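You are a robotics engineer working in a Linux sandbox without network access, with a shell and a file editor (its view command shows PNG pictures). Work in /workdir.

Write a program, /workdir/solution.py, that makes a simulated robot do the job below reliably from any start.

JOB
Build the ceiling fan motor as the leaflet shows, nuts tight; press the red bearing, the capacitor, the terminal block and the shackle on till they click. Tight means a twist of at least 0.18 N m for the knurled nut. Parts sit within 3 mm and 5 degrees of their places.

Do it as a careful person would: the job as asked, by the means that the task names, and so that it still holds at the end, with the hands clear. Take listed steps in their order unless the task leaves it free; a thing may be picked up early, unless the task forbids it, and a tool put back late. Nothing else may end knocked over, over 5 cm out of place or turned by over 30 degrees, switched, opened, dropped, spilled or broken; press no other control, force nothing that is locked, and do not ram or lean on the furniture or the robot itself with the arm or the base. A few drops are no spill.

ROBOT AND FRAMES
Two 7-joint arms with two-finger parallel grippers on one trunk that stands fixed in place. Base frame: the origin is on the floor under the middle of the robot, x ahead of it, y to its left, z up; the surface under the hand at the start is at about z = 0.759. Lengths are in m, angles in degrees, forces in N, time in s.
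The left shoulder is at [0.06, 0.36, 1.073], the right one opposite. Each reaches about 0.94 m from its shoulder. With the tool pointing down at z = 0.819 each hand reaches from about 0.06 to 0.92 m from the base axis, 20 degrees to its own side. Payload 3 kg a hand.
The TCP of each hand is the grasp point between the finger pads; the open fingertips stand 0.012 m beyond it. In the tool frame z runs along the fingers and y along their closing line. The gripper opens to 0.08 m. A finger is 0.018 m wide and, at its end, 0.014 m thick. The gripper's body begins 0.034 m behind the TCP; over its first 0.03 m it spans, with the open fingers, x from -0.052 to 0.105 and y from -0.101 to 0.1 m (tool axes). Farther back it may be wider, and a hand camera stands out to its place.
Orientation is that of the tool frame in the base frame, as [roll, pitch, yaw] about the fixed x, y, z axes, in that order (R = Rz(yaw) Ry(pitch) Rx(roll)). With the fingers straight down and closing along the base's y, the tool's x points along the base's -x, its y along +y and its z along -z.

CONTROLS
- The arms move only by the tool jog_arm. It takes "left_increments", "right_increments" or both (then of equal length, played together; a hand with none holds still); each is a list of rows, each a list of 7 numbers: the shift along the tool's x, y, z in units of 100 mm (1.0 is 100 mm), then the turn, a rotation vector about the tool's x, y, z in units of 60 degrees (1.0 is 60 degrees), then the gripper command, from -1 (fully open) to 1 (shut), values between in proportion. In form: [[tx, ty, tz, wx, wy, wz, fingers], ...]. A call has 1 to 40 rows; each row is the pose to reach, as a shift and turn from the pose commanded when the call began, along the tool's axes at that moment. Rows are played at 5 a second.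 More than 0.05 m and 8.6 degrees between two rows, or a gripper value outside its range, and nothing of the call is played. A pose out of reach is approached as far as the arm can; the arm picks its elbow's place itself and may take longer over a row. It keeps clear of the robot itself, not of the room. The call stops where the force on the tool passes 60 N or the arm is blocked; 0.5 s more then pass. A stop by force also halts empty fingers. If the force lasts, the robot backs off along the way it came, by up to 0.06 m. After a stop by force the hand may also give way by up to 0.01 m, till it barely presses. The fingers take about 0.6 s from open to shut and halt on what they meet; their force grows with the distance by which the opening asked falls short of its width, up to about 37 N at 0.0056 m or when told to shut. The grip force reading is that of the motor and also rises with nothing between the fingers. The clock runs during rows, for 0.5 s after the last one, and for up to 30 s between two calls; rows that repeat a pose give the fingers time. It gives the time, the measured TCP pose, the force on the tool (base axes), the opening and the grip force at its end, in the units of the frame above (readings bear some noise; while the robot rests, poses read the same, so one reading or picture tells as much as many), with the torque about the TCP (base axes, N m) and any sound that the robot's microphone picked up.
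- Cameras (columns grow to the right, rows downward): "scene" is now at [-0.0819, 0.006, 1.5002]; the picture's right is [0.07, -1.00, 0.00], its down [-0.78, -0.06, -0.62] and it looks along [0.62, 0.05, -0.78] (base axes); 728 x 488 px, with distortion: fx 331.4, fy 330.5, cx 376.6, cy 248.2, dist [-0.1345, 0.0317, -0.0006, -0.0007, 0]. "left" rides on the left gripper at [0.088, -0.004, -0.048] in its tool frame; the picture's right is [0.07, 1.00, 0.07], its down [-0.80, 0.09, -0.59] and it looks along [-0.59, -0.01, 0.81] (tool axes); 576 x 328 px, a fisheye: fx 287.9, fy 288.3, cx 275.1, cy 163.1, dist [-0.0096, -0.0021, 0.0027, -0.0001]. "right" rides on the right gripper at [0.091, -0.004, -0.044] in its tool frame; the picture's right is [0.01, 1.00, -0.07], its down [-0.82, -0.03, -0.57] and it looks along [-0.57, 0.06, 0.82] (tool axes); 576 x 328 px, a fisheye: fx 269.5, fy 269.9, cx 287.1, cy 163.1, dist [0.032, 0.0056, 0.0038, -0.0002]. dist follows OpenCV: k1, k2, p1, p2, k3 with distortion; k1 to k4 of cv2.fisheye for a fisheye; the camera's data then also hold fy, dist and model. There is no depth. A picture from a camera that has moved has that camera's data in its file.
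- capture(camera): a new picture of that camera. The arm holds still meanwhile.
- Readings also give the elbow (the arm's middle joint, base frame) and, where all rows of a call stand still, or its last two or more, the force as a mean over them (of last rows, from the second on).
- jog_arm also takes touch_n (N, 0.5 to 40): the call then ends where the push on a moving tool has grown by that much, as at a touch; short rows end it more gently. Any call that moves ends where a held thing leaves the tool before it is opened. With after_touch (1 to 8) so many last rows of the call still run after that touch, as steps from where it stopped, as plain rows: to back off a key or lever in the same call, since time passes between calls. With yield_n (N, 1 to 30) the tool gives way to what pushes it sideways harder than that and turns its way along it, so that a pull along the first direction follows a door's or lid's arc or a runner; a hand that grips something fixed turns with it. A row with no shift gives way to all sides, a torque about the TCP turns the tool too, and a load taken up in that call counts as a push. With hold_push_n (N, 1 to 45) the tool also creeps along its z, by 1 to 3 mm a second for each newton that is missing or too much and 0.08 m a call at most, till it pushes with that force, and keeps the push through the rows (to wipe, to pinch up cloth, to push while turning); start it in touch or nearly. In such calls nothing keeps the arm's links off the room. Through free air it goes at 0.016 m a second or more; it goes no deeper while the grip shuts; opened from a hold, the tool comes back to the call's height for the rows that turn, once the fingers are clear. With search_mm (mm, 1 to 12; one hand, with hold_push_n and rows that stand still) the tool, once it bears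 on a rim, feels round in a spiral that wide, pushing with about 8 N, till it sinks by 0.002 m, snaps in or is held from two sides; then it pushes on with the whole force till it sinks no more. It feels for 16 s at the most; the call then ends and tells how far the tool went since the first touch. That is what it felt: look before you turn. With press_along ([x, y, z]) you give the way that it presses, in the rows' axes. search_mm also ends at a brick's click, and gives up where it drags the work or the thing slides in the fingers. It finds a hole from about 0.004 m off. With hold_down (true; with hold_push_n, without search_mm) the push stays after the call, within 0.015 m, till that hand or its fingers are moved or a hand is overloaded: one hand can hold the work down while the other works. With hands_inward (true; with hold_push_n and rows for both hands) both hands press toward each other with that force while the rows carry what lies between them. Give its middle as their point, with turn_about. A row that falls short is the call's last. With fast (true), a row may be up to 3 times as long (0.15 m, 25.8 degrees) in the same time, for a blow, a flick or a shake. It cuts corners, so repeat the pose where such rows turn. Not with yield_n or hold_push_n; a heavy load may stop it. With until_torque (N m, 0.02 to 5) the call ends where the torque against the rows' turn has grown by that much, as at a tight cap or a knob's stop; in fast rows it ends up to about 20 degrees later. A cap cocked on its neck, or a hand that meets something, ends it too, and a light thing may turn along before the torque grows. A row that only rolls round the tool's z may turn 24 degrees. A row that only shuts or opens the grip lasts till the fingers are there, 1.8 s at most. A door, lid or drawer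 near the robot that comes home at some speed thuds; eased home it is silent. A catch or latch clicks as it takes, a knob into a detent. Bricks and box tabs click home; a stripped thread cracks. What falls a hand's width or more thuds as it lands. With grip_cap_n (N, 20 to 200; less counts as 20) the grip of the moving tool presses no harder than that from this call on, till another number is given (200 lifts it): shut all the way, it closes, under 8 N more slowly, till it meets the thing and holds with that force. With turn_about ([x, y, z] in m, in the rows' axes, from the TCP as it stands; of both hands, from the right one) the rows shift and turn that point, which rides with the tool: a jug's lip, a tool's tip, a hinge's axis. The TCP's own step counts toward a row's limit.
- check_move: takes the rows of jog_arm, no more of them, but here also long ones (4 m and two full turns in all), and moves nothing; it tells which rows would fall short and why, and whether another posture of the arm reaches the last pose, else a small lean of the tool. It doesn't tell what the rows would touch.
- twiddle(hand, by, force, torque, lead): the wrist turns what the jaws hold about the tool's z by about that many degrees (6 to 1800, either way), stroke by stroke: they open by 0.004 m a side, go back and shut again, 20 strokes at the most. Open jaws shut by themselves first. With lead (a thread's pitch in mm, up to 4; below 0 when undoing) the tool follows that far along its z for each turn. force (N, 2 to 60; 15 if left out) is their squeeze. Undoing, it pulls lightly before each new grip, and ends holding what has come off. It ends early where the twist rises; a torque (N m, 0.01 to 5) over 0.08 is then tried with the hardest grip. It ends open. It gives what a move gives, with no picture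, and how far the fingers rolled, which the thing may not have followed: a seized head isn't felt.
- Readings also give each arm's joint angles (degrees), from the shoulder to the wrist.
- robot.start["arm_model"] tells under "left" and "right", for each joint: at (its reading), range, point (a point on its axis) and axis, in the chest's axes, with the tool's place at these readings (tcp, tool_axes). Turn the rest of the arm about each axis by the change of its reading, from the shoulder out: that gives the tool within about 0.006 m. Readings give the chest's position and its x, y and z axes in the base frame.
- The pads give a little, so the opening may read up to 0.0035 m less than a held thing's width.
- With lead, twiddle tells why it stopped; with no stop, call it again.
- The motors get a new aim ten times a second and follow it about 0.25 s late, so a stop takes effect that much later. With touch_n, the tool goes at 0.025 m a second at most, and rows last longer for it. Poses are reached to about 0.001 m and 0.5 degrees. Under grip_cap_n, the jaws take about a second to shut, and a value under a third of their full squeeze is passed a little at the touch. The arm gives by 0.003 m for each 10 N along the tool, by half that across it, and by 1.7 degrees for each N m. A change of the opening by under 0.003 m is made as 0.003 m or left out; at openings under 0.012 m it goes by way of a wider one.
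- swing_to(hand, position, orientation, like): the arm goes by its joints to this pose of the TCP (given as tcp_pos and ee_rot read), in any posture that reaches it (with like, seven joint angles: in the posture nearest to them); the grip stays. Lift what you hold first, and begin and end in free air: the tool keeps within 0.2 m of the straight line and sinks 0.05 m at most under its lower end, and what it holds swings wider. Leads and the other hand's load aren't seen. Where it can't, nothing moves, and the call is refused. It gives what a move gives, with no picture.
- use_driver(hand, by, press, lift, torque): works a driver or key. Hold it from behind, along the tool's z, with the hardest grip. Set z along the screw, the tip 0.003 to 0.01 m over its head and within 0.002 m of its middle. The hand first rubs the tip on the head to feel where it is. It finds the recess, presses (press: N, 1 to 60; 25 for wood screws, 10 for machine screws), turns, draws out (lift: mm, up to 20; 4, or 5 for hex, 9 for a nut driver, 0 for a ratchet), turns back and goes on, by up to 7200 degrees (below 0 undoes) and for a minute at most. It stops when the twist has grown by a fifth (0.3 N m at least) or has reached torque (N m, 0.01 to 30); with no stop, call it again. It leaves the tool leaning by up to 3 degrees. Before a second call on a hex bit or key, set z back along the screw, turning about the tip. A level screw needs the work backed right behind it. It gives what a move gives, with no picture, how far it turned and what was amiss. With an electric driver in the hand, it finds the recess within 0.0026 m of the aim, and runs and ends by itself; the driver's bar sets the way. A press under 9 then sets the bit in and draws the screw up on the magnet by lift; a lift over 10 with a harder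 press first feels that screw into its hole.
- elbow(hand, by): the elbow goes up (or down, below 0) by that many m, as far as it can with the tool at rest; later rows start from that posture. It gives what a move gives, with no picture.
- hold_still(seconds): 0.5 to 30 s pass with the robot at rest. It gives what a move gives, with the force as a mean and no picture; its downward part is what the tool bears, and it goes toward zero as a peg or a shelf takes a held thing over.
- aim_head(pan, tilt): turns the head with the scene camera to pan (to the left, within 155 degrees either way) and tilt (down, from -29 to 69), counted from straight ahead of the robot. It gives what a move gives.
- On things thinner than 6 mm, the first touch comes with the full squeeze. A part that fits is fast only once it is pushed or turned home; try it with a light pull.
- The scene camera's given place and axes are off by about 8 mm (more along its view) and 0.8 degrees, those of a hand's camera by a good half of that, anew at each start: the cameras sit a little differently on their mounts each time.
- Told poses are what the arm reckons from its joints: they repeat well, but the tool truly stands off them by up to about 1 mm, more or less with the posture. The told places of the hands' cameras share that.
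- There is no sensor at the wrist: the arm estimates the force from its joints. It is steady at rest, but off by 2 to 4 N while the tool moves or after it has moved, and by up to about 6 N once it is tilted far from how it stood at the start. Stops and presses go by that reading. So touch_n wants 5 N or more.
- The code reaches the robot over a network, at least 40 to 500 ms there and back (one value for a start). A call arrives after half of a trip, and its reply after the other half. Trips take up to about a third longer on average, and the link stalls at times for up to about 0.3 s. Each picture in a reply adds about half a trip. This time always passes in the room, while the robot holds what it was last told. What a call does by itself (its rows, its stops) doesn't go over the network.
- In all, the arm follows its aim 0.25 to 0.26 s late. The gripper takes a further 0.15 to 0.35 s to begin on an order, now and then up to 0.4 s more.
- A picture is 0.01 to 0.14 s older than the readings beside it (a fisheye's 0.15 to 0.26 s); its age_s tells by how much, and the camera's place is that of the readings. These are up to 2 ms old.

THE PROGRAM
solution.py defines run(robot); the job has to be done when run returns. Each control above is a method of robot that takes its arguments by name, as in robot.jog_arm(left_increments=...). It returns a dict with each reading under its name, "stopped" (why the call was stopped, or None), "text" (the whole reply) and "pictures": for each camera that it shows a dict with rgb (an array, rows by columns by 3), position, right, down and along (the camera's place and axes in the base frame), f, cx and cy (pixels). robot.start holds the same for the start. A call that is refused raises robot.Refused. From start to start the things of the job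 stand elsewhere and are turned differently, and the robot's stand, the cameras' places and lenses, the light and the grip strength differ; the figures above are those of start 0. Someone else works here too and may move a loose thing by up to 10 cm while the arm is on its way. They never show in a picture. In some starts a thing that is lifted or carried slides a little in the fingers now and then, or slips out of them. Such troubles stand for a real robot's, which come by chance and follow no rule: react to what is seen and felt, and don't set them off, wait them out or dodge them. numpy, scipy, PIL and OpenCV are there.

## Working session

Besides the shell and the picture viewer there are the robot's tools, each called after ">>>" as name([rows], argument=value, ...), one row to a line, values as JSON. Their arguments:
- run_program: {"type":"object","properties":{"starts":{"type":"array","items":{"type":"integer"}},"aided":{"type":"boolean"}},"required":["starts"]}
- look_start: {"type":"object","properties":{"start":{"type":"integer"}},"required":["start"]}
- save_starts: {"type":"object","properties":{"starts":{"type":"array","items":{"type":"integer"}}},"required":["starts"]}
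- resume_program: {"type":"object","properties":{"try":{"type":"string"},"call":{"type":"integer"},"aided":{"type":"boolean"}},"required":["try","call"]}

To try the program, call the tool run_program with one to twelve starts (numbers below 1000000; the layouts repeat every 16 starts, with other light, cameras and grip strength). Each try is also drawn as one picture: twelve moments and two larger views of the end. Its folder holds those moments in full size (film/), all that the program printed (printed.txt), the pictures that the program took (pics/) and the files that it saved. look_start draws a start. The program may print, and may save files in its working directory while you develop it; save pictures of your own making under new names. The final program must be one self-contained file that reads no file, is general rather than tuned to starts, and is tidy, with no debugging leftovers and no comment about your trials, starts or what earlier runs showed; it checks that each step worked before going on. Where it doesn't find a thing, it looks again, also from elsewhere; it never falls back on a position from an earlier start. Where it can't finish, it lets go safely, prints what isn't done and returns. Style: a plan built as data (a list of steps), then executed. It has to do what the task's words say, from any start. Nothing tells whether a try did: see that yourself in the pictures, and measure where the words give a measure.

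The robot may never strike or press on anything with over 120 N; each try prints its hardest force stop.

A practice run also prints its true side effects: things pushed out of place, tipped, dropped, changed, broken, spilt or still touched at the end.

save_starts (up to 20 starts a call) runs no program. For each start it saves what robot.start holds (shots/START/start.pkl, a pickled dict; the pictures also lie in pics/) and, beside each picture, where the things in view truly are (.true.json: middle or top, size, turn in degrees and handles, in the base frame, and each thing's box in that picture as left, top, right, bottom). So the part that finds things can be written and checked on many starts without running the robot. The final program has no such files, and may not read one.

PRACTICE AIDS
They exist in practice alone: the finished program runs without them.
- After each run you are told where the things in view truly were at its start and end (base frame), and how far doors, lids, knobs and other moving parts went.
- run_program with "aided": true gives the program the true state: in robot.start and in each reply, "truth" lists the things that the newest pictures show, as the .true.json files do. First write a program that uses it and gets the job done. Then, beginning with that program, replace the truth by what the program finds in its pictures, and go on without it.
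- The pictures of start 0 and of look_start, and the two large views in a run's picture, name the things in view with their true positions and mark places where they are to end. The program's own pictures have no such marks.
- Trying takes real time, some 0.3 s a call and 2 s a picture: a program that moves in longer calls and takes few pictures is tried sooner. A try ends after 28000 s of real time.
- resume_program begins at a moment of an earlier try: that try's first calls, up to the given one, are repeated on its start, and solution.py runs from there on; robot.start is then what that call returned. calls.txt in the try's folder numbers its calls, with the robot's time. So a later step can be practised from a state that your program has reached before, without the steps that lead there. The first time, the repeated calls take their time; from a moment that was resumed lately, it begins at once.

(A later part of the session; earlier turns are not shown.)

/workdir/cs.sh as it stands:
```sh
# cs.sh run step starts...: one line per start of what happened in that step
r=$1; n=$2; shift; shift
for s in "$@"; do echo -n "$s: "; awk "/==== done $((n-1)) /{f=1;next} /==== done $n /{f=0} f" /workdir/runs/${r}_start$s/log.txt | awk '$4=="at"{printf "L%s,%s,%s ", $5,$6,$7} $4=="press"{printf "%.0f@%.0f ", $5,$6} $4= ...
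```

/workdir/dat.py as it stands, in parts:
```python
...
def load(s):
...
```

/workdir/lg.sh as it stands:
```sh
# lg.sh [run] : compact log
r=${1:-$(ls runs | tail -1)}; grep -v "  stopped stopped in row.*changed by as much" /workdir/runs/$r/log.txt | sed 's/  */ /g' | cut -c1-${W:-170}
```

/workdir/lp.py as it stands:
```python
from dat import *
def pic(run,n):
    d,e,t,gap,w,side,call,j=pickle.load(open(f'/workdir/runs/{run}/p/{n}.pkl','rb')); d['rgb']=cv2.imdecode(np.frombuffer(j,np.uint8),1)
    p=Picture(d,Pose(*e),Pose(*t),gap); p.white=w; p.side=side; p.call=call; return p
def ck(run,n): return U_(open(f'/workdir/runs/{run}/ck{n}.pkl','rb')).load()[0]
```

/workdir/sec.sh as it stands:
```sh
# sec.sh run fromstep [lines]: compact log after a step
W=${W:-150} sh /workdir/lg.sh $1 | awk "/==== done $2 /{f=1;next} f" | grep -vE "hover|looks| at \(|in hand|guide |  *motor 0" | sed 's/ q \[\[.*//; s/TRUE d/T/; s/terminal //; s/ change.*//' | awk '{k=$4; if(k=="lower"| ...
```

```bash
cd /workdir; cat src/e_arm.py src/b_parts.py
```

```text
# ------------------------------------------------------------------------- arms

DOWN = np.diag([-1.0, 1.0, -1.0])  # fingers down, the camera on the robot's side
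WIDEST = 80 * MM
FINGERTIP = 12 * MM  # beyond the TCP
HALF_PAD = 9 * MM
HAND = [box((-18, 18), (-100, 100), (-40, -32.5)), box((-22, 26), (-103, 103), (-110, -40)),
        box((-54, -22), (-19, 19), (-83, -42)), tube(52, -270, -108)]


class Kinematics:
    """Forward and inverse kinematics of one arm, with its elbow kept upright."""
    FOLDED = 0.228  # the wrist stays this far from the plumb line of the shoulder

    def __init__(self, model, chest):
        self.rest = np.array(model["at"])
        self.limits = np.array(model["range"])
        self.points = chest.apply(model["point"])
        self.axes = unit(np.array(model["axis"]) @ chest.rot.T)
        self.tool = chest @ Pose(model["tcp"], Rotation.from_matrix(np.transpose(model["tool_axes"])).as_matrix())
        self.shoulder = self.points[0]

    def forward(self, angles):
        """The tool's pose, and a point and the direction of each joint's axis."""
        moved, points, axes = Pose(), [], []
        for point, axis, change in zip(self.points, self.axes, angles - self.rest):
            points.append(moved.apply(point))
            axes.append(moved.rot @ axis)
            rot = turn(axis, change)
            moved = moved @ Pose(point - rot @ point, rot)
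        return moved @ self.tool, np.array(points), np.array(axes)

    def sweep(self, first, last):
        """The tool's poses on the way from one set of joint angles to another."""
        count = int(np.abs((last - first) * (4, 4, 4, 4, 2, 2, 1)).max() / 4) + 3
        return [self.forward(angles)[0] for angles in np.linspace(first, last, count)]

    def guess(self, goal):
        """Joint angles with the arm toward a pose and the tool turned as in it."""
        sense = np.sign(self.axes[0, 2])  # the two arms mirror each other
        angles = np.array([sense * heading(goal.pos - 0.2 * goal.axis - self.shoulder), 0, 0, 125, 0, 55, 0])
        axes = self.forward(angles)[2]
        angles[4] = turn_vector(turn_onto(axes[5], unit(np.cross(sense * axes[4], goal.axis)))) @ axes[4]
        angles[5] = angle_between(sense * axes[4], goal.axis)
        tool, _, axes = self.forward(angles)
        angles[6] = turn_vector(goal.rot @ tool.rot.T) @ axes[6]
        return angles

    def solve(self, goal, margin=10):
        """Joint angles for a tool pose, or None where it cannot be reached with ease."""
        angles, free = self.guess(goal), [0, 1, 3, 4, 5, 6]
        for _ in range(30):
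            tool, points, axes = self.forward(angles)
            error = np.r_[goal.pos - tool.pos, 0.2 * cv2.Rodrigues(goal.rot @ tool.rot.T)[0].ravel()]
            if np.linalg.norm(error) < 0.3 * MM:
                angles[6] = self.limits[6].mean() + wrap(angles[6] - self.limits[6].mean())
                room = np.delete(np.minimum(angles - self.limits[:, 0], self.limits[:, 1] - angles), 3)
                unfolded = np.linalg.norm((points[4] - self.shoulder)[:2]) - self.FOLDED
                easy = min(*room, angles[3] - 40, angles[5] - 5, unfolded / MM + 8) > margin
                return angles if easy else None
            jacobian = np.c_[np.cross(axes, tool.pos - points), 0.2 * axes][free].T
            step = np.degrees(np.linalg.solve(jacobian.T @ jacobian + 1e-5 * np.eye(6), jacobian.T @ error))
            angles[free] += step * min(1, 20 / np.abs(step).max())
        return None


class Arm:
    """One arm with its gripper and hand camera."""

    def __init__(self, robot, side):
        start = robot.start
        self.robot, self.side, self.rows_name = robot, side, f"{side}_increments"
        self.inward = 1 if side == "right" else -1
        chest = Pose(start["chest position"], np.transpose(start["chest axes"]))
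        self.kinematics = Kinematics(start["arm_model"][side], chest)
        self.mount_error, self.tints, self.heard = Pose(), [], ""
        self._read(start)
        self.aim, self.opening = self.pose, WIDEST
        self.told_mount = self.pose.inverse() @ self.look().told
        camera = box((-14, 14), (-14, 14), (-31, -3)).moved(self.told_mount)
        self.body = np.vstack([solid.surface(6 * MM) for solid in (*HAND, camera)])

    def _read(self, reply):
        def reading(name):
            return np.array(reply[f"{self.side}_{name}"], float)

        self.pose = Pose(reading("tcp_pos"), Rotation.from_euler("xyz", reading("ee_rot"), degrees=True).as_matrix())
        self.force, self.torque = reading("force"), reading("wrist_torque")
        self.gap, self.squeeze, self.angles = float(reading("finger_gap")), float(reading("grip_force")), reading("joint angles")
        self.stopped = reply["stopped"]
        self.heard += " ".join(line for line in reply["text"].splitlines() if "heard" in line)
        self.reply = reply  # DEV
        log_reply(self)  # DEV

    @property
    def mount(self):
        """The camera's pose in the tool frame."""
        return self.told_mount @ self.mount_error

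    def outline(self, gap):
        """Points all over the hand at an opening, in the tool frame."""
        return np.vstack([finger_points(gap), self.body])

    def strain(self, tool):
        """A cost that grows as a tool pose departs from the arm's easiest."""
        out = tool.pos - self.kinematics.shoulder
        easiest = Pose(rot=turn(Z, heading(out) + 20 * self.inward) @ DOWN)
        return (tool.offset(easiest)[1] / 70) ** 2 + 40 * max(0.0, np.linalg.norm(out[:2]) - 0.5)

    def look(self):
        data = self.robot.capture(camera=self.side)["pictures"][self.side]
        picture = Picture(data, self.mount_error, self.pose, self.gap)
        if self.gap > 0.9 * WIDEST or not self.tints:
            self.tints.append(picture.finger_tint)
        picture.white = np.median(self.tints, axis=0)
        log_picture(self, picture, data)  # DEV
        return picture

    def _rows(self, poses, openings):
        """As many of the poses as one call takes, as its rows."""
        rows = []
        for pose, opening in zip(poses[:40], openings):
            step = self.aim.inverse() @ pose
            swing = turn_vector(step.rot)
            if np.linalg.norm(swing) > 170:
                break
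            rows.append(np.r_[step.pos * 10, swing / 60, np.clip(1 - 2 * opening / WIDEST, -1, 1)].round(3).tolist())
        return rows

    def can_follow(self, poses):
        rows = self._rows(poses[::-1][::len(poses) // 20 + 1][::-1], itertools.repeat(self.opening))
        reply = self.robot.check_move(**{self.rows_name: rows})
        if "short" in reply["text"]: log("check_move", reply["text"])  # DEV
        return "short" not in reply["text"]

    def follow(self, poses, openings=None, **options):
        """Plays poses as rows, each with its opening if these are given; tells whether all were played."""
        openings = openings or [self.opening] * len(poses)
        while poses:
            rows = self._rows(poses, openings)
            self._read(self.robot.jog_arm(**{self.rows_name: rows}, **options))
            last, self.opening = np.array(rows[-1]), openings[len(rows) - 1]
            poses, openings = poses[len(rows):], openings[len(rows):]
            self.aim = self.aim @ Pose(last[:3] / 10, turn(last[3:6], 60))
            if self.stopped or not self.aim.near(self.pose, 22 * MM, 4):
                self.aim = self.pose.shifted(-0.3 * MM * self.force[2] * Z * (self.force[2] > 5))
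                return False
        return True

    def move(self, goal, stride=40 * MM, **options):
        """Goes straight to a pose."""
        return self.follow(line(self.aim, goal, stride) + [goal], **options)

    def settle(self, goal, within=0.35 * MM):
        """Goes to a pose in free air; since the arm ends a little differently each time, until it is that close."""
        self.move(goal, 10 * MM)
        for side in spokes(7)[3 * np.arange(7) % 7]:
            miss = self.pose.pos - goal.pos
            if np.linalg.norm(miss * (1, 1, 0.4)) < within:
                break
            self.aim = self.aim.shifted(0.5 * miss)
            self.follow([goal.shifted(1.5 * MM * side)] * 2 + [goal])

    def grip(self, opening):
        self.opening = opening
        self.follow([self.aim] * 2)

    def swing(self, goal, angles):
        """Goes to a pose by the joints, into the posture of those angles; tells whether it could."""
        euler = Rotation.from_matrix(goal.rot).as_euler("xyz", degrees=True)
        try:
            self._read(self.robot.swing_to(hand=self.side, position=goal.pos.tolist(),
                                           orientation=euler.tolist(), like=angles.tolist()))
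        except self.robot.Refused:
            log("NOTE", "swing refused", sys.exc_info()[1])  # DEV
            return False
        self.aim = self.pose
        if np.abs(self.angles - angles)[[1, 3, 4, 5, 6]].max() > 8 or not self.pose.near(goal, 2 * MM, 1): log("NOTE", "swing off", (self.angles - angles) * MM, self.pose.offset(goal))  # DEV
        if self.stopped:
            raise Trouble(f"the {self.side} arm was stopped ({self.stopped})")
        return True


@lru_cache(maxsize=64)
def finger_points(gap):
    return np.vstack([solid.surface(3 * MM) for solid in finger_solids(gap)])


def line(start, goal, stride, swing=7.5):
    """Evenly spaced poses from just after start to goal."""
    shift, spin = goal.pos - start.pos, turn_vector(goal.rot @ start.rot.T)
    count = int(max(1, np.ceil(np.linalg.norm(shift) / stride), np.ceil(np.linalg.norm(spin) / swing)))
    return [start.shifted(shift * k / count).turned(turn(spin, k / count)) for k in range(1, count + 1)]


def paced(path, stride):
    """Rows along a chain of poses, about a stride apart, that begin and end gently."""
    fine = [pose for a, b in zip(path, path[1:]) for pose in line(a, b, stride / 8, 1.0)]
    rows = [path[0]]
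    for k, (pose, following) in enumerate(zip(fine, fine[1:])):
        share = min(1.0, 0.3 + min(k, len(fine) - k) / 20)
        if not rows[-1].near(following, share * stride, share * 8):
            rows.append(pose)
    return rows[1:] + [path[-1]] * 2


# ------------------------------------------------------------------------- the parts

STUD_CIRCLE = 92.0
STUDS = [STUD_CIRCLE * np.array([x, y]) / np.sqrt(2) for x, y in ((1, -1), (-1, 1), (1, 1), (-1, -1))]


def bearing(colour):
    seals = [disc(14.35, z, colour, bore=10.3) for z in (0, 10)]
    return Shape(f"{colour} bearing", [tube(17.5, 0, 10, bore=7.4), *seals], flips=True, sides=(X,), least=0.33)


HOUSING = Shape("lower housing", period=90, least=0.2, solids=[
    tube(103, -7, 0, "brown", bore=76.5), tube(80, -28, -7, bore=59, sharp=False), disc(59, -7),
    tube(80, -30, -28, sharp=False), tube(23.75, -28, -19.5, "grey", bore=18.1),
    *(tube(3, 0, 24.5, at=stud) for stud in STUDS)])
RED_BEARING, BLUE_BEARING = bearing("red"), bearing("blue")
ROTOR = Shape("rotor ring", [tube(76, 0, 16, bore=64.5), disc(76, 16, "grey", bore=64.5, sharp=False)], flips=True)
STATOR = Shape("stator", least=0.16, sides=(turn(Y, 17) @ Z,), solids=[
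    tube(63, 17, 30.5), tube(46, 30.5, 34, "copper", bore=34.5), disc(33, 30.5, "grey", bore=12, sharp=False),
    tube(7, 0, 117.5), tube(5.7, 117.5, 119.5)])
SPACER = Shape("brass spacer", [tube(11.5, 0, 11, "yellow", bore=7.5)], flips=True, sides=(X,))
COVER = Shape("upper cover", period=90, solids=[
    tube(103, 0, 5.8, "brown", bore=76), disc(79, 5.8), disc(48, 20, "yellow", bore=47.5, sharp=False),
    *(tube(79 - rise, 5.8, 9 + rise, bore=8.3, sharp=False) for rise in (0, 3, 6, 9)),
    tube(23, 22, 36.5, "brown", bore=8.3), tube(21.3, 18, 38, bore=8.3, sharp=False), disc(8.3, 38),
    *(disc(3.6, 5.8, at=stud) for stud in STUDS)])
WASHER = Shape("washer", [tube(9, 0, 2, "red", bore=3.5)], flips=True, least=0.23)
NUT = Shape("nut", sides=(X, -Z), solids=[
    tube(6.6, 0, 11.3), tube(12.6, 11.3, 23), *(disc(12.6, z, "grey", sharp=False) for z in (11.3, 23)),
    *(disc(3, z, "black") for z in (0, 23))])
COLLAR = Shape("collar", [tube(16, 0, 14, "black", bore=7.5)], flips=True, sides=(X,))
CARRIER = Shape("carrier", period=360, solids=[
    box((-53.7, 53.7), (-21, 21), (0, 4), "yellow"), tube(13.3, 4, 20.8, "yellow", bore=7.4),
    tube(17, 4, 10.2, "yellow", bore=14.1, at=(35.5, 0)),
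    box((-49.8, -47), (-19.5, 19.5), (4, 10)), box((-27.8, -25), (-19.5, 19.5), (4, 10)),
    box((-47, -27.8), (-19.5, -16.5), (4, 10)), box((-47, -27.8), (16.5, 19.5), (4, 10))])
BLOCK = Shape("terminal block", period=180, sides=(X, Y, -Z), solids=[
    box((-8.8, 8.8), (-15.7, 15.7), (0, 17.7), "green"),
    *(disc(2.8, 17.7, "brass", at=(x, y), sharp=False) for x in (-4.5, 4.5) for y in (-10, 0, 10))])
CAPACITOR = Shape("capacitor", least=0.23, sides=(X, -Z), solids=[
    tube(13.5, 1.7, 48, "white"), *(tube(13.5, z, z + 3.2, "blue", paint=True) for z in (14.7, 36.9)),
    tube(12, 0, 1.7, "white", sharp=False), disc(11.6, 48, "black")])
SHACKLE = Shape("shackle", period=180, sides=(Y, X, -Z), solids=[
    tube(12, 0, 20), box((-14.5, 14.5), (-12.5, 12.5), (20, 22.5)),
    box((-14.5, -12.5), (-12.5, 12.5), (22.5, 54)), box((12.5, 14.5), (-12.5, 12.5), (22.5, 54)),
    roller(8, -8, 8, 42, "black"), roller(12, -12, -8, 42, "black"), roller(12, 8, 12, 42, "black")])

# The room taken by what some parts lie on at first, below their origins and in the bench's axes.
PROPS = {WASHER: Shape("stick", [box((-15, 15), (-6, 6), (-8, -0.5))]),
         CARRIER: Shape("sticks", [box((-25, 25), (22 * side, 32 * side), (-8, -0.5)) for side in (-1, 1)]),
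         STATOR: Shape("stator stand", [tube(26, 0, 17, bore=9)])}


def finger_solids(gap):
    """Both fingers at an opening, in the tool frame."""
    inner = gap / 2 / MM
    links = (((-9, 9), (0, 14), (-6, 12)), ((-10, 10), (7, 20), (-15, -6)), ((-11, 11), (9, 26), (-34, -15)))
    return [box(xs, side * (inner + np.array(ys)), zs) for side in (-1, 1) for xs, ys, zs in links]
```

```bash
cd /workdir; echo 45; sh sec.sh 041_start45 6 60; echo; echo 41; sh sec.sh 041_start41 19 70
```

```text
45
 379 542 p78 examine upper cover 0.64 (400.8 367.7 790.3) tilt 0.00 yaw 8.00
 379 542 p78 plan upper cover left cost 7.93 pitch 45.00 open 63.00 yaws -37.00 -40.65 tilts 45.00 45.00 rise 0.00
 391 560 p81 down (0.3 -0.6 0.2) (-3.8 -0.5 1.3) None
 392 561 p81 gripped True 44.30 46.00 (0.3 -0.5 0.3) 37.20
 402 584 p83 lower 7 (0.6 -0.3 25.2) F (-3.5 -2.0 -3.0) 
 413 599 p85 inspect 0.58 0.57 (0.5 -0.8 24.7) tilt 0.13 yaw 0.22 T[0.2, 1.3, -0.1] yaw -85.0 tilt 0 z [0.84, 0.878]
 413 599 p85 motor not seen 0.00
 413 599 p85 TROUBLE put on the upper cover the upper cover is not home ['attempt', 'do']
 421 610 p87 examine upper cover 0.52 (440.1 18.4 858.5) tilt 0.00 yaw 4.99
 421 610 p87 plan upper cover left cost 8.25 pitch 45.00 open 63.00 yaws -70.01 -70.68 tilts 45.00 45.00 rise 0.00
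 429 623 p89 motor not seen 0.00
 435 629 p91 motor not seen 0.06
 441 638 p93 motor not seen 0.00
 441 638 p93 TROUBLE put on the upper cover the motor is not to be seen ['attempt', 'do', 'fetch', 'watch_motor']
 449 649 p95 examine upper cover 0.53 (440.1 18.4 858.4) tilt 0.00 yaw 4.98
 449 649 p95 plan upper cover left cost 8.25 pitch 45.00 open 63.00 yaws -70.02 -70.68 tilts 45.00 45.00 rise 0.00
 457 661 p97 motor not seen 0.00
 463 668 p99 motor not seen 0.05
 469 676 p101 motor not seen 0.00
 469 676 p101 TROUBLE put on the upper cover the motor is not to be seen ['attempt', 'do', 'fetch', 'watch_motor']
 477 687 p103 examine upper cover 0.53 (440.2 18.4 858.3) tilt 0.00 yaw 5.06
 477 687 p103 plan upper cover left cost 8.26 pitch 45.00 open 63.00 yaws -69.94 -70.68 tilts 45.00 45.00 rise 0.00
 485 700 p105 motor not seen 0.00
 491 706 p107 motor not seen 0.05
 497 715 p109 motor not seen 0.00
 497 715 p109 TROUBLE put on the upper cover the motor is not to be seen ['attempt', 'do', 'fetch', 'watch_motor']
 505 726 p111 examine upper cover 0.53 (440.2 18.4 858.3) tilt 0.00 yaw 4.90
 505 726 p111 plan upper cover left cost 8.25 pitch 45.00 open 63.00 yaws -70.10 -70.68 tilts 45.00 45.00 rise 0.00
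 513 739 p113 motor not seen 0.00
 519 747 p115 motor not seen 0.05
 525 756 p117 motor not seen 0.00
 525 756 p117 TROUBLE put on the upper cover the motor is not to be seen ['attempt', 'do', 'fetch', 'watch_motor']
 533 766 p117 END [('lower housing', [439.0, 18.7, 825.6])]

41
1066 1825 p192 examine capacitor 0.61 (367.8 -348.2 790.2) tilt 90.00 yaw 3.03
1066 1825 p192 plan capacitor right cost 15.00 pitch 45.00 open 44.00 yaws -266.97 -305.00 tilts 45.00 45.00 rise 0.00
1071 1835 p193 down (-0.1 -0.0 -0.3) (-1.1 -2.2 1.5) None
1072 1836 p193 gripped True 25.80 27.00 (-0.2 -0.0 -0.2) 32.00
1077 1846 p194 lower 7 (-0.1 -0.3 3.7) F (-0.7 0.1 1.7) heard: snap
1088 1861 p196 examine capacitor 0.66 (503.9 -366.8 800.7) tilt 0.00 yaw 5.53
1088 1861 p196 plan capacitor right cost 1.90 pitch 0.00 open 44.00 yaws -315.52 -309.76 tilts 0.00 0.00 rise 0.00
1094 1873 p197 down (-0.0 0.5 0.7) (-1.3 -0.6 1.1) None
1095 1874 p197 gripped True 27.00 27.00 (-0.0 0.5 0.7) 32.40
1109 1893 p199 lower 20 (0.0 -0.4 5.0) F (-1.2 -2.3 10.9) 
1111 1896 p199 lower 20 (0.4 -0.2 4.9) F (-2.6 -2.3 11.4) 
1112 1898 p199 lower 20 (1.0 -0.0 8.9) F (-3.0 -4.6 18.0) 
1123 1912 p201 carrier 0.52 (-0.5 0.6 1.0) yaw 2.57 lean 0.00 T[1.0, 0.7, -0.1] yaw -99.0 tilt 1 z [0.872, 0.895]
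1123 1912 p201 inspect 0.03 0.06 (-1.7 0.4 -8.5) tilt 13.38 yaw 3.56 TRUE none
1123 1912 p201 carrier 0.53 (-0.1 0.5 1.0) yaw 2.64 lean 0.00 T[1.0, 0.7, -0.1] yaw -99.0 tilt 1 z [0.872, 0.895]
1123 1912 p201 TROUBLE press on the capacitor the capacitor is not home ['attempt', 'do']
1129 1920 p203 carrier 0.51 (0.1 0.7 1.0) yaw 2.67 lean 0.00 T[0.7, 0.4, -0.1] yaw -99.0 tilt 1 z [0.872, 0.895]
1129 1920 p203 inspect 0.02 0.05 (1.0 2.7 -9.0) tilt 11.14 yaw -1.33 TRUE none
1129 1920 p203 carrier 0.51 (-0.2 0.5 1.0) yaw 2.69 lean 0.00 T[0.7, 0.4, -0.1] yaw -99.0 tilt 1 z [0.872, 0.895]
1138 1935 p206 found capacitor (454.8 -149.9 800.7) tilt 0.00 [0.37, 0.11, 0.04, 0.04, 0.11, 0.19]
1146 1950 p208 examine capacitor 0.59 (454.0 -149.9 800.7) tilt 0.00 yaw 9.83
1146 1950 p208 plan capacitor right cost 1.76 pitch 0.00 open 44.00 yaws -305.52 -308.94 tilts 0.00 0.00 rise 0.00
1152 1963 p209 down (0.3 0.5 -0.3) (-1.2 -1.3 0.6) None
1153 1964 p209 gripped True 27.00 27.00 (0.3 0.3 -0.2) 32.00
1158 1969 p211 SLID 0.90 (0.0 0.0 0.5) 0.00 0.89
1162 1975 p211 lower 20 (0.5 0.2 4.8) F (-1.4 -1.9 10.2) 
1163 1977 p211 lower 20 (1.3 -0.2 8.6) F (-2.7 -3.8 18.6) 
1174 1991 p213 carrier 0.39 (-0.3 -0.0 0.3) yaw 5.29 lean 3.00 T[0.8, 1.0, -0.4] yaw -97.0 tilt 0 z [0.873, 0.894]
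1174 1991 p213 inspect 0.33 0.52 (0.2 -0.6 9.3) tilt 5.73 yaw 3.33 TRUE none
1174 1991 p213 carrier 0.39 (-0.1 0.3 -0.2) yaw 5.37 lean 3.00 T[0.8, 0.8, 0.1] yaw -97.0 tilt 0 z [0.873, 0.894]
1174 1991 p213 TROUBLE press on the capacitor the capacitor is not home ['attempt', 'do']
1180 1999 p215 examine capacitor 0.32 (500.9 -47.7 907.4) tilt 0.00 yaw -7.61
1180 1999 p215 plan capacitor right cost 3.35 pitch 0.00 open 44.00 yaws -305.52 -306.28 tilts 0.00 0.00 rise 0.00
1187 2010 p216 down (0.2 0.5 -0.7) (-1.0 -0.8 0.1) None
1188 2012 p216 gripped True 27.00 27.00 (0.2 0.5 -0.5) 31.80
1200 2024 p218 lower 20 (0.9 -0.2 4.1) F (-2.4 -1.6 9.3) 
1201 2026 p218 lower 20 (1.9 -1.1 8.3) F (-3.5 -5.0 18.5) 
1212 2040 p220 carrier 0.54 (0.1 0.1 1.8) yaw 11.10 lean -3.00 T[0.6, 1.1, -0.9] yaw -91.0 tilt 4 z [0.87, 0.898]
1212 2040 p220 inspect 0.04 0.06 (-2.3 3.6 -11.3) tilt 11.43 yaw -0.06 TRUE none
1212 2040 p220 carrier 0.55 (0.0 0.4 1.3) yaw 11.17 lean -3.00 T[0.6, 0.8, -0.4] yaw -91.0 tilt 4 z [0.87, 0.898]
1212 2040 p220 TROUBLE press on the capacitor the capacitor is not home ['attempt', 'do']
1218 2048 p222 carrier 0.54 (-0.2 0.3 1.3) yaw 11.19 lean -3.00 T[0.8, 0.9, -0.4] yaw -91.0 tilt 4 z [0.87, 0.898]
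1218 2048 p222 inspect 0.02 0.03 (0.2 0.8 -7.9) tilt 11.07 yaw -0.87 TRUE none
1218 2048 p222 carrier 0.53 (-0.0 0.3 1.3) yaw 11.19 lean -3.00 T[0.8, 0.9, -0.4] yaw -91.0 tilt 4 z [0.87, 0.898]
1227 2062 p225 found capacitor (510.6 -186.5 790.1) tilt 90.00 [0.58, 0.1, 0.06, 0.07, 0.07, 0.24]
1235 2078 p227 examine capacitor 0.55 (510.0 -186.6 790.2) tilt 90.00 yaw -129.98
1235 2078 p227 plan capacitor right cost 15.43 pitch 45.00 open 44.00 yaws -39.98 -320.00 tilts 45.00 45.00 rise 0.00
1241 2089 p228 down (0.2 -0.5 0.5) (-2.0 0.8 -0.1) None
1242 2090 p228 gripped True 25.80 27.00 (0.2 -0.5 0.5) 31.90
1247 2100 p229 lower 7 (-0.1 -0.0 2.3) F (0.3 1.1 1.9) 
1258 2116 p231 examine capacitor 0.58 (500.7 -201.7 800.7) tilt 0.00 yaw 130.77
1258 2116 p231 plan capacitor right cost 1.98 pitch 0.00 open 44.00 yaws -305.52 -300.48 tilts 0.00 0.00 rise 0.00
1264 2127 p232 down (0.1 0.4 -0.0) (-1.0 0.5 0.3) None
1265 2128 p232 gripped True 26.60 27.00 (0.1 0.4 -0.0) 32.00
1275 2140 p234 lower 20 (0.9 0.2 5.2) F (-0.4 -1.5 10.0) 
1277 2144 p234 lower 20 (0.9 0.7 4.8) F (-0.4 -1.6 10.2) 
1278 2146 p234 lower 20 (1.7 -0.3 8.4) F (-2.0 -3.7 17.2) 
1289 2159 p236 carrier 0.50 (-0.7 0.7 1.3) yaw 14.41 lean -3.00 T[1.4, 0.5, -0.4] yaw -88.0 tilt 4 z [0.87, 0.898]
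1289 2159 p236 inspect 0.04 0.07 (-3.4 5.3 -10.8) tilt 18.38 yaw -0.24 TRUE none
1289 2159 p236 carrier 0.50 (-0.3 0.4 1.3) yaw 14.37 lean -3.00 T[1.4, 0.5, -0.4] yaw -88.0 tilt 4 z [0.87, 0.898]
1289 2159 p236 TROUBLE press on the capacitor the capacitor is not home ['attempt', 'do']
1295 2168 p238 carrier 0.55 (0.4 -0.1 1.3) yaw 14.36 lean -3.00 T[0.8, 1.0, -0.4] yaw -88.0 tilt 4 z [0.87, 0.898]
1295 2168 p238 inspect 0.03 0.04 (-0.4 0.0 2.0) tilt 13.35 yaw 1.03 TRUE none
1295 2168 p238 carrier 0.55 (-0.1 0.0 1.8) yaw 14.39 lean -3.00 T[0.8, 1.2, -0.9] yaw -88.0 tilt 4 z [0.87, 0.898]
1304 2182 p241 found capacitor (510.6 -196.3 791.5) tilt 90.00 [0.55, 0.09, 0.05, 0.09, 0.08, 0.06]
1312 2196 p243 examine capacitor 0.62 (509.7 -196.7 791.4) tilt 90.00 yaw -175.86
1312 2196 p243 plan capacitor right cost 17.73 pitch 45.00 open 44.00 yaws -85.86 -320.00 tilts 45.00 45.00 rise 0.00
1318 2208 p244 down (0.4 -0.2 -0.6) (-2.8 1.9 1.1) None
1319 2209 p244 gripped True 25.80 27.00 (0.4 -0.3 -0.6) 31.70
1323 2215 p245 stopped stopped in row 19 (right hand): the held thing left the tool; the commanded pose is now the measured one (508.7 -202.8 839.2) (
```

```bash
cd /workdir; for s in 33 36 37 38 39 40 42; do echo $s; sh sec.sh 041_start$s 19 30 | awk '/done 20/{exit} 1' | grep -E "lower|inspect|press|TROU" | cut -c1-130; done; sh lg.sh 041_start41 | awk '$1>=1096 && $1<=1123' | cut -c1-150; cat pv.py | head -20
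```

```text
33
1045 1783 p190 lower 7 (-0.1 -0.3 2.3) F (-0.6 1.5 3.1) heard: snap
1067 1819 p194 lower 7 (-0.6 -0.2 1.5) F (0.2 0.8 1.7) heard: snap
1096 1861 p199 lower 20 (0.8 -0.8 2.9) F (-1.4 -2.4 9.0) 
1097 1863 p199 lower 20 (0.7 -0.3 5.1) F (0.2 -1.9 11.9) heard: snap
1108 1876 p201 inspect 0.46 0.46 (0.1 -0.4 -0.9) tilt 0.42 yaw 0.51 TRUE none
36
1134 2161 p202 lower 7 (0.7 0.6 1.6) F (1.0 0.4 5.5) heard: snap
1162 2208 p207 lower 20 (0.8 -0.3 4.0) F (-0.7 -1.5 8.1) 
1163 2210 p207 lower 20 (0.9 -0.3 7.7) F (-1.7 -2.6 14.7) 
1174 2226 p209 inspect 0.50 0.51 (-0.7 -0.2 4.2) tilt 0.66 yaw -0.98 TRUE none
1178 2238 p209 press 8.50 1.67 (0.2 -5.4) (0.7 2.9) (0.0 0.6 -10.0) 
1179 2239 p209 press 11.10 0.67 (-0.1 -2.9) (0.6 0.7) (-0.0 0.7 -10.0) 
1180 2241 p209 press 14.80 0.47 (-0.8 -4.7) (0.8 0.6) (0.0 0.6 -10.0) 
1181 2242 p209 press 13.40 -2.43 (0.5 -3.7) (1.2 0.1) (0.0 0.7 -10.0) heard: snap
1189 2254 p211 inspect 0.47 0.49 (-0.4 -0.2 1.0) tilt 1.08 yaw -1.90 TRUE none
37
1118 2227 p208 lower 20 (1.1 0.1 5.5) F (0.6 -4.6 8.3) 
1120 2231 p208 lower 20 (0.9 0.4 5.2) F (1.5 -3.9 8.4) 
1122 2235 p208 lower 20 (1.2 -0.2 5.3) F (1.2 -4.0 10.4) 
  ...6 1127 2245 p208 lower 20 (1.9 -0.5 9.3) F (0.4 -5.4 17.9) 
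1138 2262 p210 inspect 0.62 0.63 (-0.6 -0.5 5.5) tilt 0.88 yaw 1.82 T[0.7, 0.1, 0.3] yaw -98.0 tilt 1 z [0.864, 0.912]
1142 2273 p210 press 3.00 4.69 (-1.3 -0.4) (1.7 1.2) (0.0 0.7 -10.0) 
1143 2275 p210 press 3.90 3.29 (-1.3 2.3) (2.3 -0.8) (0.0 0.7 -10.0) 
1144 2276 p210 press 7.80 3.09 (-1.4 2.1) (2.3 -1.6) (0.1 0.7 -10.0) 
  ...11 1152 2288 p210 press 32.60 0.79 (-4.5 -2.6) (4.5 -2.0) (0.1 0.7 -10.0) 
1153 2290 p210 press 31.40 -2.61 (-3.5 -2.8) (4.6 -2.0) (0.1 0.7 -10.0) heard: snap
1161 2302 p212 inspect 0.50 0.55 (-0.3 1.2 -1.5) tilt 2.47 yaw -1.69 TRUE none
38
1125 2343 p200 lower 7 (0.5 -0.0 2.6) F (-0.2 1.1 -0.9) heard: snap
1152 2393 p205 lower 20 (0.6 0.6 3.9) F (0.3 0.8 6.7) 
1153 2395 p205 lower 20 (1.0 0.4 7.7) F (-1.3 -1.0 17.8) 
1164 2413 p207 inspect 0.54 0.54 (0.2 -0.6 1.9) tilt 0.31 yaw -1.79 TRUE none
1168 2425 p207 press 12.30 2.75 (0.0 -4.3) (1.0 1.9) (0.0 0.7 -10.0) 
1169 2427 p207 press 17.70 1.75 (-1.8 0.8) (0.6 0.0) (-0.0 0.8 -10.0) 
1170 2429 p207 press 21.20 1.55 (-2.7 -1.4) (0.8 0.0) (-0.0 0.8 -10.0) 
  ...4 1171 2430 p207 press 23.90 1.15 (-3.3 -1.4) (1.1 -0.3) (-0.0 0.8 -10.0) 
1172 2432 p207 press 22.50 -1.35 (-3.6 -3.2) (1.3 -0.1) (0.0 0.7 -10.0) heard: snap
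1180 2444 p209 inspect 0.48 0.51 (-1.0 -0.1 1.8) tilt 1.59 yaw -0.72 TRUE none
39
1076 1808 p198 lower 7 (-0.2 0.3 1.6) F (-1.3 -2.1 4.4) heard: snap
1103 1847 p203 lower 20 (0.2 -0.5 2.4) F (0.3 -1.2 5.0) 
1104 1849 p203 lower 20 (0.6 0.1 4.7) F (-0.8 -2.3 10.5) heard: snap
1115 1863 p205 inspect 0.52 0.55 (-0.5 -1.4 1.0) tilt 0.30 yaw 4.68 T[0.3, 0.9, 0.9] yaw -107.0 tilt 0 z [0.859, 0.907]
40
1170 1983 p215 lower 7 (0.0 -0.2 2.3) F (0.5 3.0 1.8) heard: snap
1202 2029 p220 lower 20 (0.7 0.3 5.2) F (-1.1 -2.7 10.5) 
1204 2032 p220 lower 20 (0.7 0.3 4.9) F (-0.9 -2.0 10.5) 
1205 2034 p220 lower 20 (1.3 -0.1 8.8) F (-3.6 -4.4 15.9) 
1216 2048 p222 inspect 0.40 0.41 (-0.6 -0.1 5.4) tilt 1.04 yaw -1.01 TRUE none
1221 2059 p222 press 2.10 4.42 (1.6 -1.4) (1.4 2.2) (0.1 0.8 -10.0) 
1222 2060 p222 press 4.00 3.12 (2.0 1.0) (0.7 0.0) (0.1 0.8 -10.0) 
1223 2062 p222 press 8.70 3.02 (1.1 -1.2) (1.0 -0.1) (0.1 0.8 -10.0) 
  ...7 1227 2066 p222 press 19.10 0.92 (0.5 -3.6) (1.7 -0.7) (0.1 0.8 -10.0) 
1228 2068 p222 press 21.10 -0.88 (0.4 -4.0) (1.8 -0.7) (0.1 0.8 -10.0) heard: snap
1236 2077 p224 inspect 0.37 0.38 (-0.2 -0.0 2.2) tilt 1.32 yaw -0.94 TRUE none
42
1189 2331 p217 lower 7 (-0.6 0.2 3.4) F (-0.6 -2.6 -1.2) heard: snap
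1217 2378 p222 lower 20 (0.8 0.1 4.2) F (0.3 -3.4 8.2) 
1218 2380 p222 lower 20 (1.1 0.3 8.0) F (-2.1 -5.6 16.9) 
1229 2397 p224 inspect 0.54 0.55 (0.2 -0.5 5.0) tilt 0.78 yaw -1.28 TRUE none
1233 2408 p224 press 13.10 3.28 (-0.1 -5.6) (0.2 2.9) (0.0 0.7 -10.0) 
1234 2410 p224 press 17.00 1.68 (-1.4 -3.8) (-0.1 0.4) (0.0 0.7 -10.0) 
1235 2412 p224 press 18.10 0.48 (-0.2 -5.5) (0.4 0.3) (0.0 0.7 -10.0) heard: snap
1243 2423 p226 inspect 0.50 0.52 (-0.2 -0.6 3.1) tilt 1.21 yaw -1.86 TRUE none
1100 1881 p199 in hand 0.91 (0.0 0.0 0.0) 0.00 0.91
1109 1893 p199 lower 20 (0.0 -0.4 5.0) F (-1.2 -2.3 10.9) 
1109 1893 p199 at (0.0 -0.4 5.0)
1111 1896 p199 lower 20 (0.4 -0.2 4.9) F (-2.6 -2.3 11.4) 
1111 1896 p199 at (0.3 0.3 4.9)
1112 1898 p199 lower 20 (1.0 -0.0 8.9) F (-3.0 -4.6 18.0) 
1123 1912 p201 carrier 0.52 (-0.5 0.6 1.0) yaw 2.57 lean 0.00 TRUE d[1.0, 0.7, -0.1] yaw -99.0 tilt 1 z [0.872, 0.895]
1123 1912 p201 inspect 0.03 0.06 (-1.7 0.4 -8.5) tilt 13.38 yaw 3.56 TRUE none
1123 1912 p201 motor 0.41 0.54 (506.2 -10.2 818.7) -11.62
1123 1912 p201 carrier 0.53 (-0.1 0.5 1.0) yaw 2.64 lean 0.00 TRUE d[1.0, 0.7, -0.1] yaw -99.0 tilt 1 z [0.872, 0.895]
1123 1912 p201 TROUBLE press on the capacitor the capacitor is not home ['attempt', 'do']
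# pv.py run cols n1 n2 ...   whole pictures
from lp import *
import sys
sheet([cv2.putText(pic(sys.argv[1],int(n)).rgb.copy(),n,(5,20),0,.6,(255,255,0),1) for n in sys.argv[3:]],int(sys.argv[2]))
```

```bash
cd /workdir; python pv.py 041_start41 3 198 199 211 212 213 218; ls runs/041_start41; 
```

```text
calls.txt
ck1.pkl
ck10.pkl
ck11.pkl
ck12.pkl
ck13.pkl
ck14.pkl
ck15.pkl
ck16.pkl
ck17.pkl
ck18.pkl
ck19.pkl
ck2.pkl
ck3.pkl
ck4.pkl
ck5.pkl
ck6.pkl
ck7.pkl
ck8.pkl
ck9.pkl
film
film.png
log.txt
p
pics
printed.txt
solution.py
```

View /workdir/v/a.png

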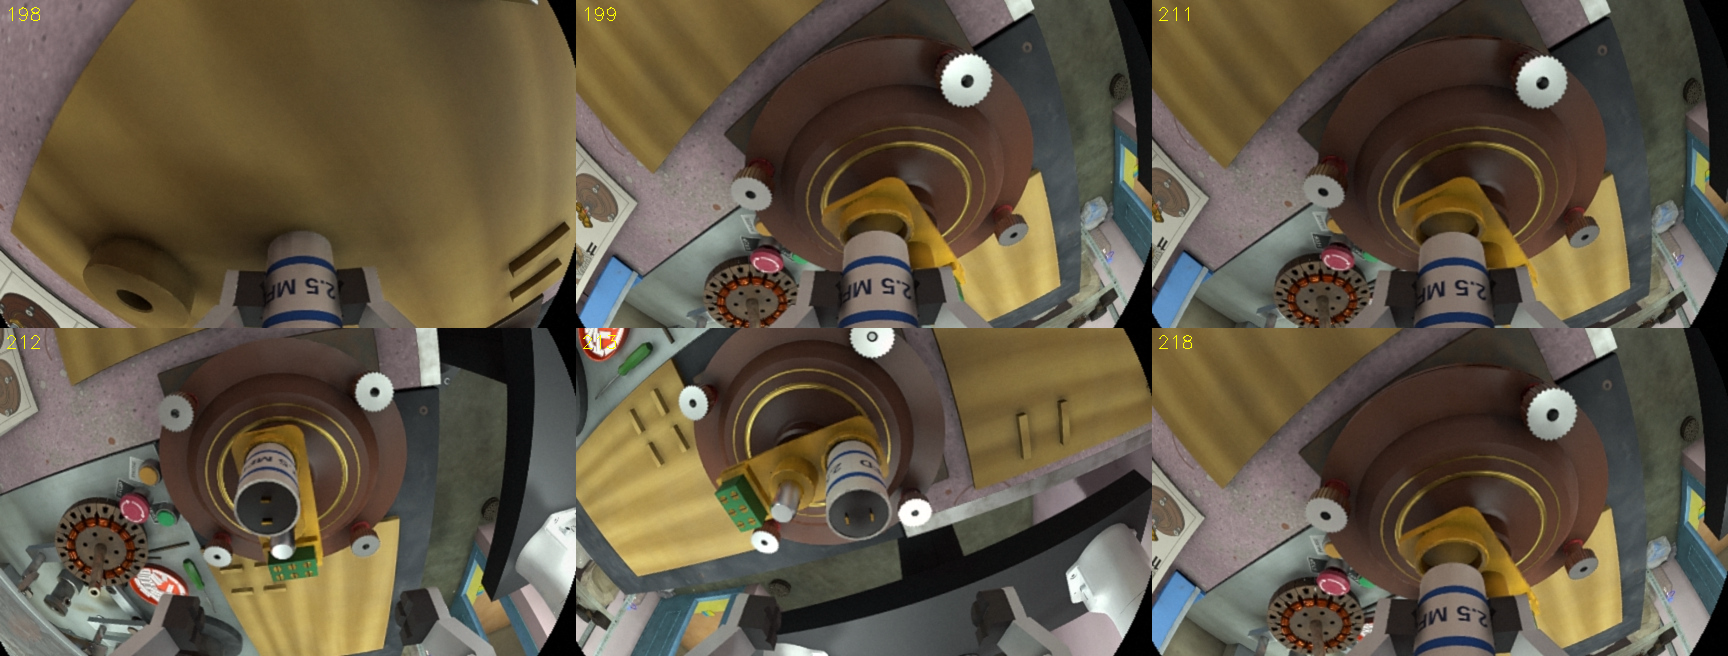

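```bash
cd /workdir; echo; sh lg.sh 041_start45 | awk '$1>=360 && $1<=413' | cut -c1-150; grep -h "inspect" runs/041_start45/log.txt | cut -c1-150; tail -5 runs/041_start45/printed.txt | cut -c1-300; W=150 sh cs.sh 041 7 33 34 35 36 37 38 39 40 41 42 44; sh lg.sh 041_start45 | grep -E " motor |housing"
```

```text
 360 514 p74 press 51.80 1.28 (-3.5 -5.0) (2.0 4.0) (-3.3 -6.9 -6.5) 
 361 515 p74 press 56.40 1.08 (-4.2 -4.1) (2.0 4.0) (-3.3 -6.9 -6.5) 
 371 531 p76 inspect 0.52 0.53 (0.3 0.3 1.3) tilt 2.16 yaw 0.33 TRUE d[-0.0, 0.8, 0.4] yaw -87.0 tilt 4 z [0.831, 0.845]
 371 531 p76 motor 0.52 0.15 (439.5 19.1 813.3) 2.63
 371 531 p76 guide stator (0.0 -0.0 0.0) 0.09
 371 531 p76 ==== done 6 slide on the blue bearing q [[40, 2, -1, 135, 22, 38, -80], [-16, -15, 0, 144, 0, 51, -16]]
 379 542 p78 examine upper cover 0.64 (400.8 367.7 790.3) tilt 0.00 yaw 8.00 change (-0.0 -0.5 0.0)
 379 542 p78 plan upper cover left cost 7.93 pitch 45.00 open 63.00 yaws -37.00 -40.65 tilts 45.00 45.00 rise 0.00
 385 550 p80 motor 0.54 0.15 (439.0 18.7 813.3) 2.75
 385 550 p80 guide stator (-0.2 0.1 0.0) -0.15
 388 554 p81 hover 0.60 (0.1 -0.1 0.0) -0.01 (0.2 -0.4 0.0)
 391 560 p81 down (0.3 -0.6 0.2) (-3.8 -0.5 1.3) None
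 392 561 p81 gripped True 44.30 46.00 (0.3 -0.5 0.3) 37.20
 397 569 p83 in hand 0.77 (0.0 0.0 0.0) 0.00 0.77
 402 584 p83 lower 7 (0.6 -0.3 25.2) F (-3.5 -2.0 -3.0) 
 402 584 p83 at (0.6 -0.3 25.2)
 413 599 p85 inspect 0.58 0.57 (0.5 -0.8 24.7) tilt 0.13 yaw 0.22 TRUE d[0.2, 1.3, -0.1] yaw -85.0 tilt 0 z [0.84, 0.878]
 413 599 p85 motor not seen 0.00
 413 599 p85 TROUBLE put on the upper cover the upper cover is not home ['attempt', 'do']
 155  219 p42 inspect 0.77 0.77 (0.3 0.4 1.7) tilt 0.71 yaw 1.05 TRUE d[-0.5, 1.0, 0.6] yaw -87.0 tilt 0 z [0.792, 0.802]
 175  247 p44 inspect 0.75 0.75 (0.1 -0.1 0.0) tilt 0.84 yaw 1.16 TRUE d[-0.3, 0.1, 0.4] yaw -86.0 tilt 0 z [0.79, 0.8]
 207  289 p51 inspect 0.86 0.86 (0.3 0.6 -0.4) tilt 0.18 yaw 0.01 TRUE d[-0.4, 0.5, 1.1] yaw -87.0 tilt 0 z [0.807, 0.823]
 244  342 p58 inspect 0.44 0.43 (0.4 0.1 0.4) tilt 0.67 yaw 0.10 TRUE d[0.2, 0.8, 0.9] yaw -86.0 tilt 0 z [0.791, 0.91]
 279  394 p65 inspect 0.36 0.34 (0.3 0.2 0.5) tilt 6.70 yaw 0.19 TRUE d[-0.1, 0.5, 0.6] yaw -83.0 tilt 0 z [0.821, 0.832]
 311  437 p72 inspect 0.60 0.59 (0.5 0.6 73.8) tilt 0.95 yaw -0.07 TRUE d[-0.2, 0.5, 0.9] yaw -87.0 tilt 0 z [0.906, 0.916]
 340  480 p74 inspect 0.45 0.45 (0.5 0.1 28.4) tilt 2.11 yaw 0.13 TRUE d[-0.3, 1.1, 0.3] yaw -87.0 tilt 1 z [0.86, 0.871]
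 371  531 p76 inspect 0.52 0.53 (0.3 0.3 1.3) tilt 2.16 yaw 0.33 TRUE d[-0.0, 0.8, 0.4] yaw -87.0 tilt 4 z [0.831, 0.845]
 413  599 p85 inspect 0.58 0.57 (0.5 -0.8 24.7) tilt 0.13 yaw 0.22 TRUE d[0.2, 1.3, -0.1] yaw -85.0 tilt 0 z [0.84, 0.878]
put on the upper cover: the motor is not to be seen
put on the upper cover: the motor is not to be seen
put on the upper cover: the motor is not to be seen
Not done: put on the upper cover; put on washer 1; put on washer 2; put on washer 3; put on washer 4; put on nut 1; put on nut 2; put on nut 3; put on nut 4; tighten the nuts; slide on the collar; slide on the carrier; press on the terminal block; press on the capacitor; set the carrier straight; pr
sounds 167:snap | notes ['192:SLID 0.83 (0.0 0.0 0.5) 0.00 0.82', '413:motor not seen 0.00', '429:motor not seen 0.00', '435:motor not seen 0.06', '441:motor not seen 0.00', '457:motor not seen 0.00', '463:motor not seen 0.05', '469:motor not seen 0.00', '485:motor not seen 0.00', '491:motor not see
33: P L(-0.0,0.0,0.7) I0.38(z0.1) t0 y0 
34: P L(0.3,0.6,2.2) I0.54(z1.3) t0 y-1 
35: P L(-0.7,0.4,0.7) I0.53(z0.1) t0 y0 
36: P L(-0.4,-0.1,1.4) I0.56(z0.6) t1 y-0 
37: P slid L(0.0,-0.8,0.6) I0.59(z-1.2) t0 y0 
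38: P L(-0.4,-0.2,0.7) I0.52(z-0.4) t0 y0 
39: P L(-0.3,0.0,0.8) I0.49(z0.7) t0 y1 
40: P L(0.3,-0.2,23.1) I0.36(z0.2) t0 y-0 
41: P L(0.3,0.5,2.7) I0.35(z1.2) t0 y0 
42: P L(0.5,0.2,24.2) I0.49(z0.4) t0 y-1 
44: P L(-0.3,0.1,0.8) I0.46(z-0.4) t0 y-0 
 9 9 p3 housing 0.64
 34 38 p11 housing 0.60
 65 79 p19 housing 0.61
 125 182 p37 motor 0.65 0.20 (439.2 18.6 813.3) 2.82
 155 219 p42 motor 0.62 0.18 (439.2 18.9 813.3) 2.78
 175 247 p44 motor 0.65 0.17 (439.1 18.9 813.3) 2.73
 207 289 p51 motor 0.63 0.17 (439.3 19.2 813.3) 2.66
 244 342 p58 motor 0.52 0.18 (439.6 19.3 813.3) 2.58
 279 394 p65 motor 0.51 0.14 (439.3 19.2 813.3) 2.79
 311 437 p72 motor 0.51 0.16 (439.5 19.2 813.3) 2.71
 340 480 p74 motor 0.50 0.16 (439.4 19.2 813.3) 2.64
 371 531 p76 motor 0.52 0.15 (439.5 19.1 813.3) 2.63
 385 550 p80 motor 0.54 0.15 (439.0 18.7 813.3) 2.75
 413 599 p85 motor not seen 0.00
 429 623 p89 motor not seen 0.00
 435 629 p91 motor not seen 0.06
 441 638 p93 motor not seen 0.00
 441 638 p93 TROUBLE put on the upper cover the motor is not to be seen ['attempt', 'do', 'fetch', 'watch_motor']
 457 661 p97 motor not seen 0.00
 463 668 p99 motor not seen 0.05
 469 676 p101 motor not seen 0.00
 469 676 p101 TROUBLE put on the upper cover the motor is not to be seen ['attempt', 'do', 'fetch', 'watch_motor']
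 485 700 p105 motor not seen 0.00
 491 706 p107 motor not seen 0.05
 497 715 p109 motor not seen 0.00
 497 715 p109 TROUBLE put on the upper cover the motor is not to be seen ['attempt', 'do', 'fetch', 'watch_motor']
 513 739 p113 motor not seen 0.00
 519 747 p115 motor not seen 0.05
 525 756 p117 motor not seen 0.00
 525 756 p117 TROUBLE put on the upper cover the motor is not to be seen ['attempt', 'do', 'fetch', 'watch_motor']
 533 766 p117 END [('lower housing', [439.0, 18.7, 825.6])]
```

```bash
cd /workdir; sh sec.sh 041_start35 10 24; ls shots | tr '\n' ' '; python - <<E
import json,glob
for f in glob.glob('shots/13/pics/*scene*.true.json')+glob.glob('shots/13/*scene*.true.json'):
    t=json.load(open(f)); t=t['things'] if isinstance(t,dict) else t
    print([x for x in t if 'housing' in x['name']])
E
```

```text
 483 776 p106 examine washer 0.64 (540.1 212.6 771.9) tilt 0.00 yaw -1.30
 483 776 p106 plan washer left cost 7.50 pitch 0.00 open 35.00 yaws -356.94 -316.83 tilts 0.00 0.00 rise 10.59
 489 790 p107 down (-0.4 0.1 0.6) (1.4 -1.2 0.6) None
 490 792 p107 gripped True 16.60 18.00 (-0.4 0.1 0.7) 45.90
 494 796 p108 ~ ['heard: thud']
 494 796 p108 stopped stopped in row 11 (left hand): the held thing left the tool; the commanded pose is now the measured one (510.2 103.0 865.8) (2.7
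 494 796 p108 TROUBLE put on washer 4 the left arm did not get through (stopped in row 11 (left hand): the held thing left the tool; the commanded pos
 501 806 p110 inspect 0.10 0.09 (-0.6 0.0 7.3) tilt 10.27 yaw 0.28 T[129.4, 8.2, -7.4] yaw -41.0 tilt 0 z [0.811, 0.813]
 510 820 p113 found washer (524.5 141.1 762.1) tilt 0.00 [0.62, 0.26, 0.22, 0.24, 0.24, 0.0]
 517 834 p115 examine washer 0.61 (524.4 141.7 762.1) tilt 0.00 yaw 0.73
 517 834 p115 TROUBLE put on washer 4 there is no way to grip the washer ['attempt', 'do', 'fetch', 'plan_detour']
 524 846 p117 examine washer 0.58 (524.5 141.7 762.1) tilt 0.00 yaw 2.21
 524 846 p117 TROUBLE put on washer 4 there is no way to grip the washer ['attempt', 'do', 'fetch', 'plan_detour']
 531 858 p119 examine washer 0.64 (524.4 141.7 762.1) tilt 0.00 yaw 3.05
 531 858 p119 TROUBLE put on washer 4 there is no way to grip the washer ['attempt', 'do', 'fetch', 'plan_detour']
 538 870 p121 examine washer 0.67 (524.4 141.6 763.5) tilt 0.00 yaw 0.31
 538 870 p121 TROUBLE put on washer 4 there is no way to grip the washer ['attempt', 'do', 'fetch', 'plan_detour']
 547 885 p121 END [('lower housing', [462.1, 2.4, 815.4])]
0 1 10 11 12 13 14 15 16 17 18 2 21 3 32 34 4 5 6 7 8 9 []
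```

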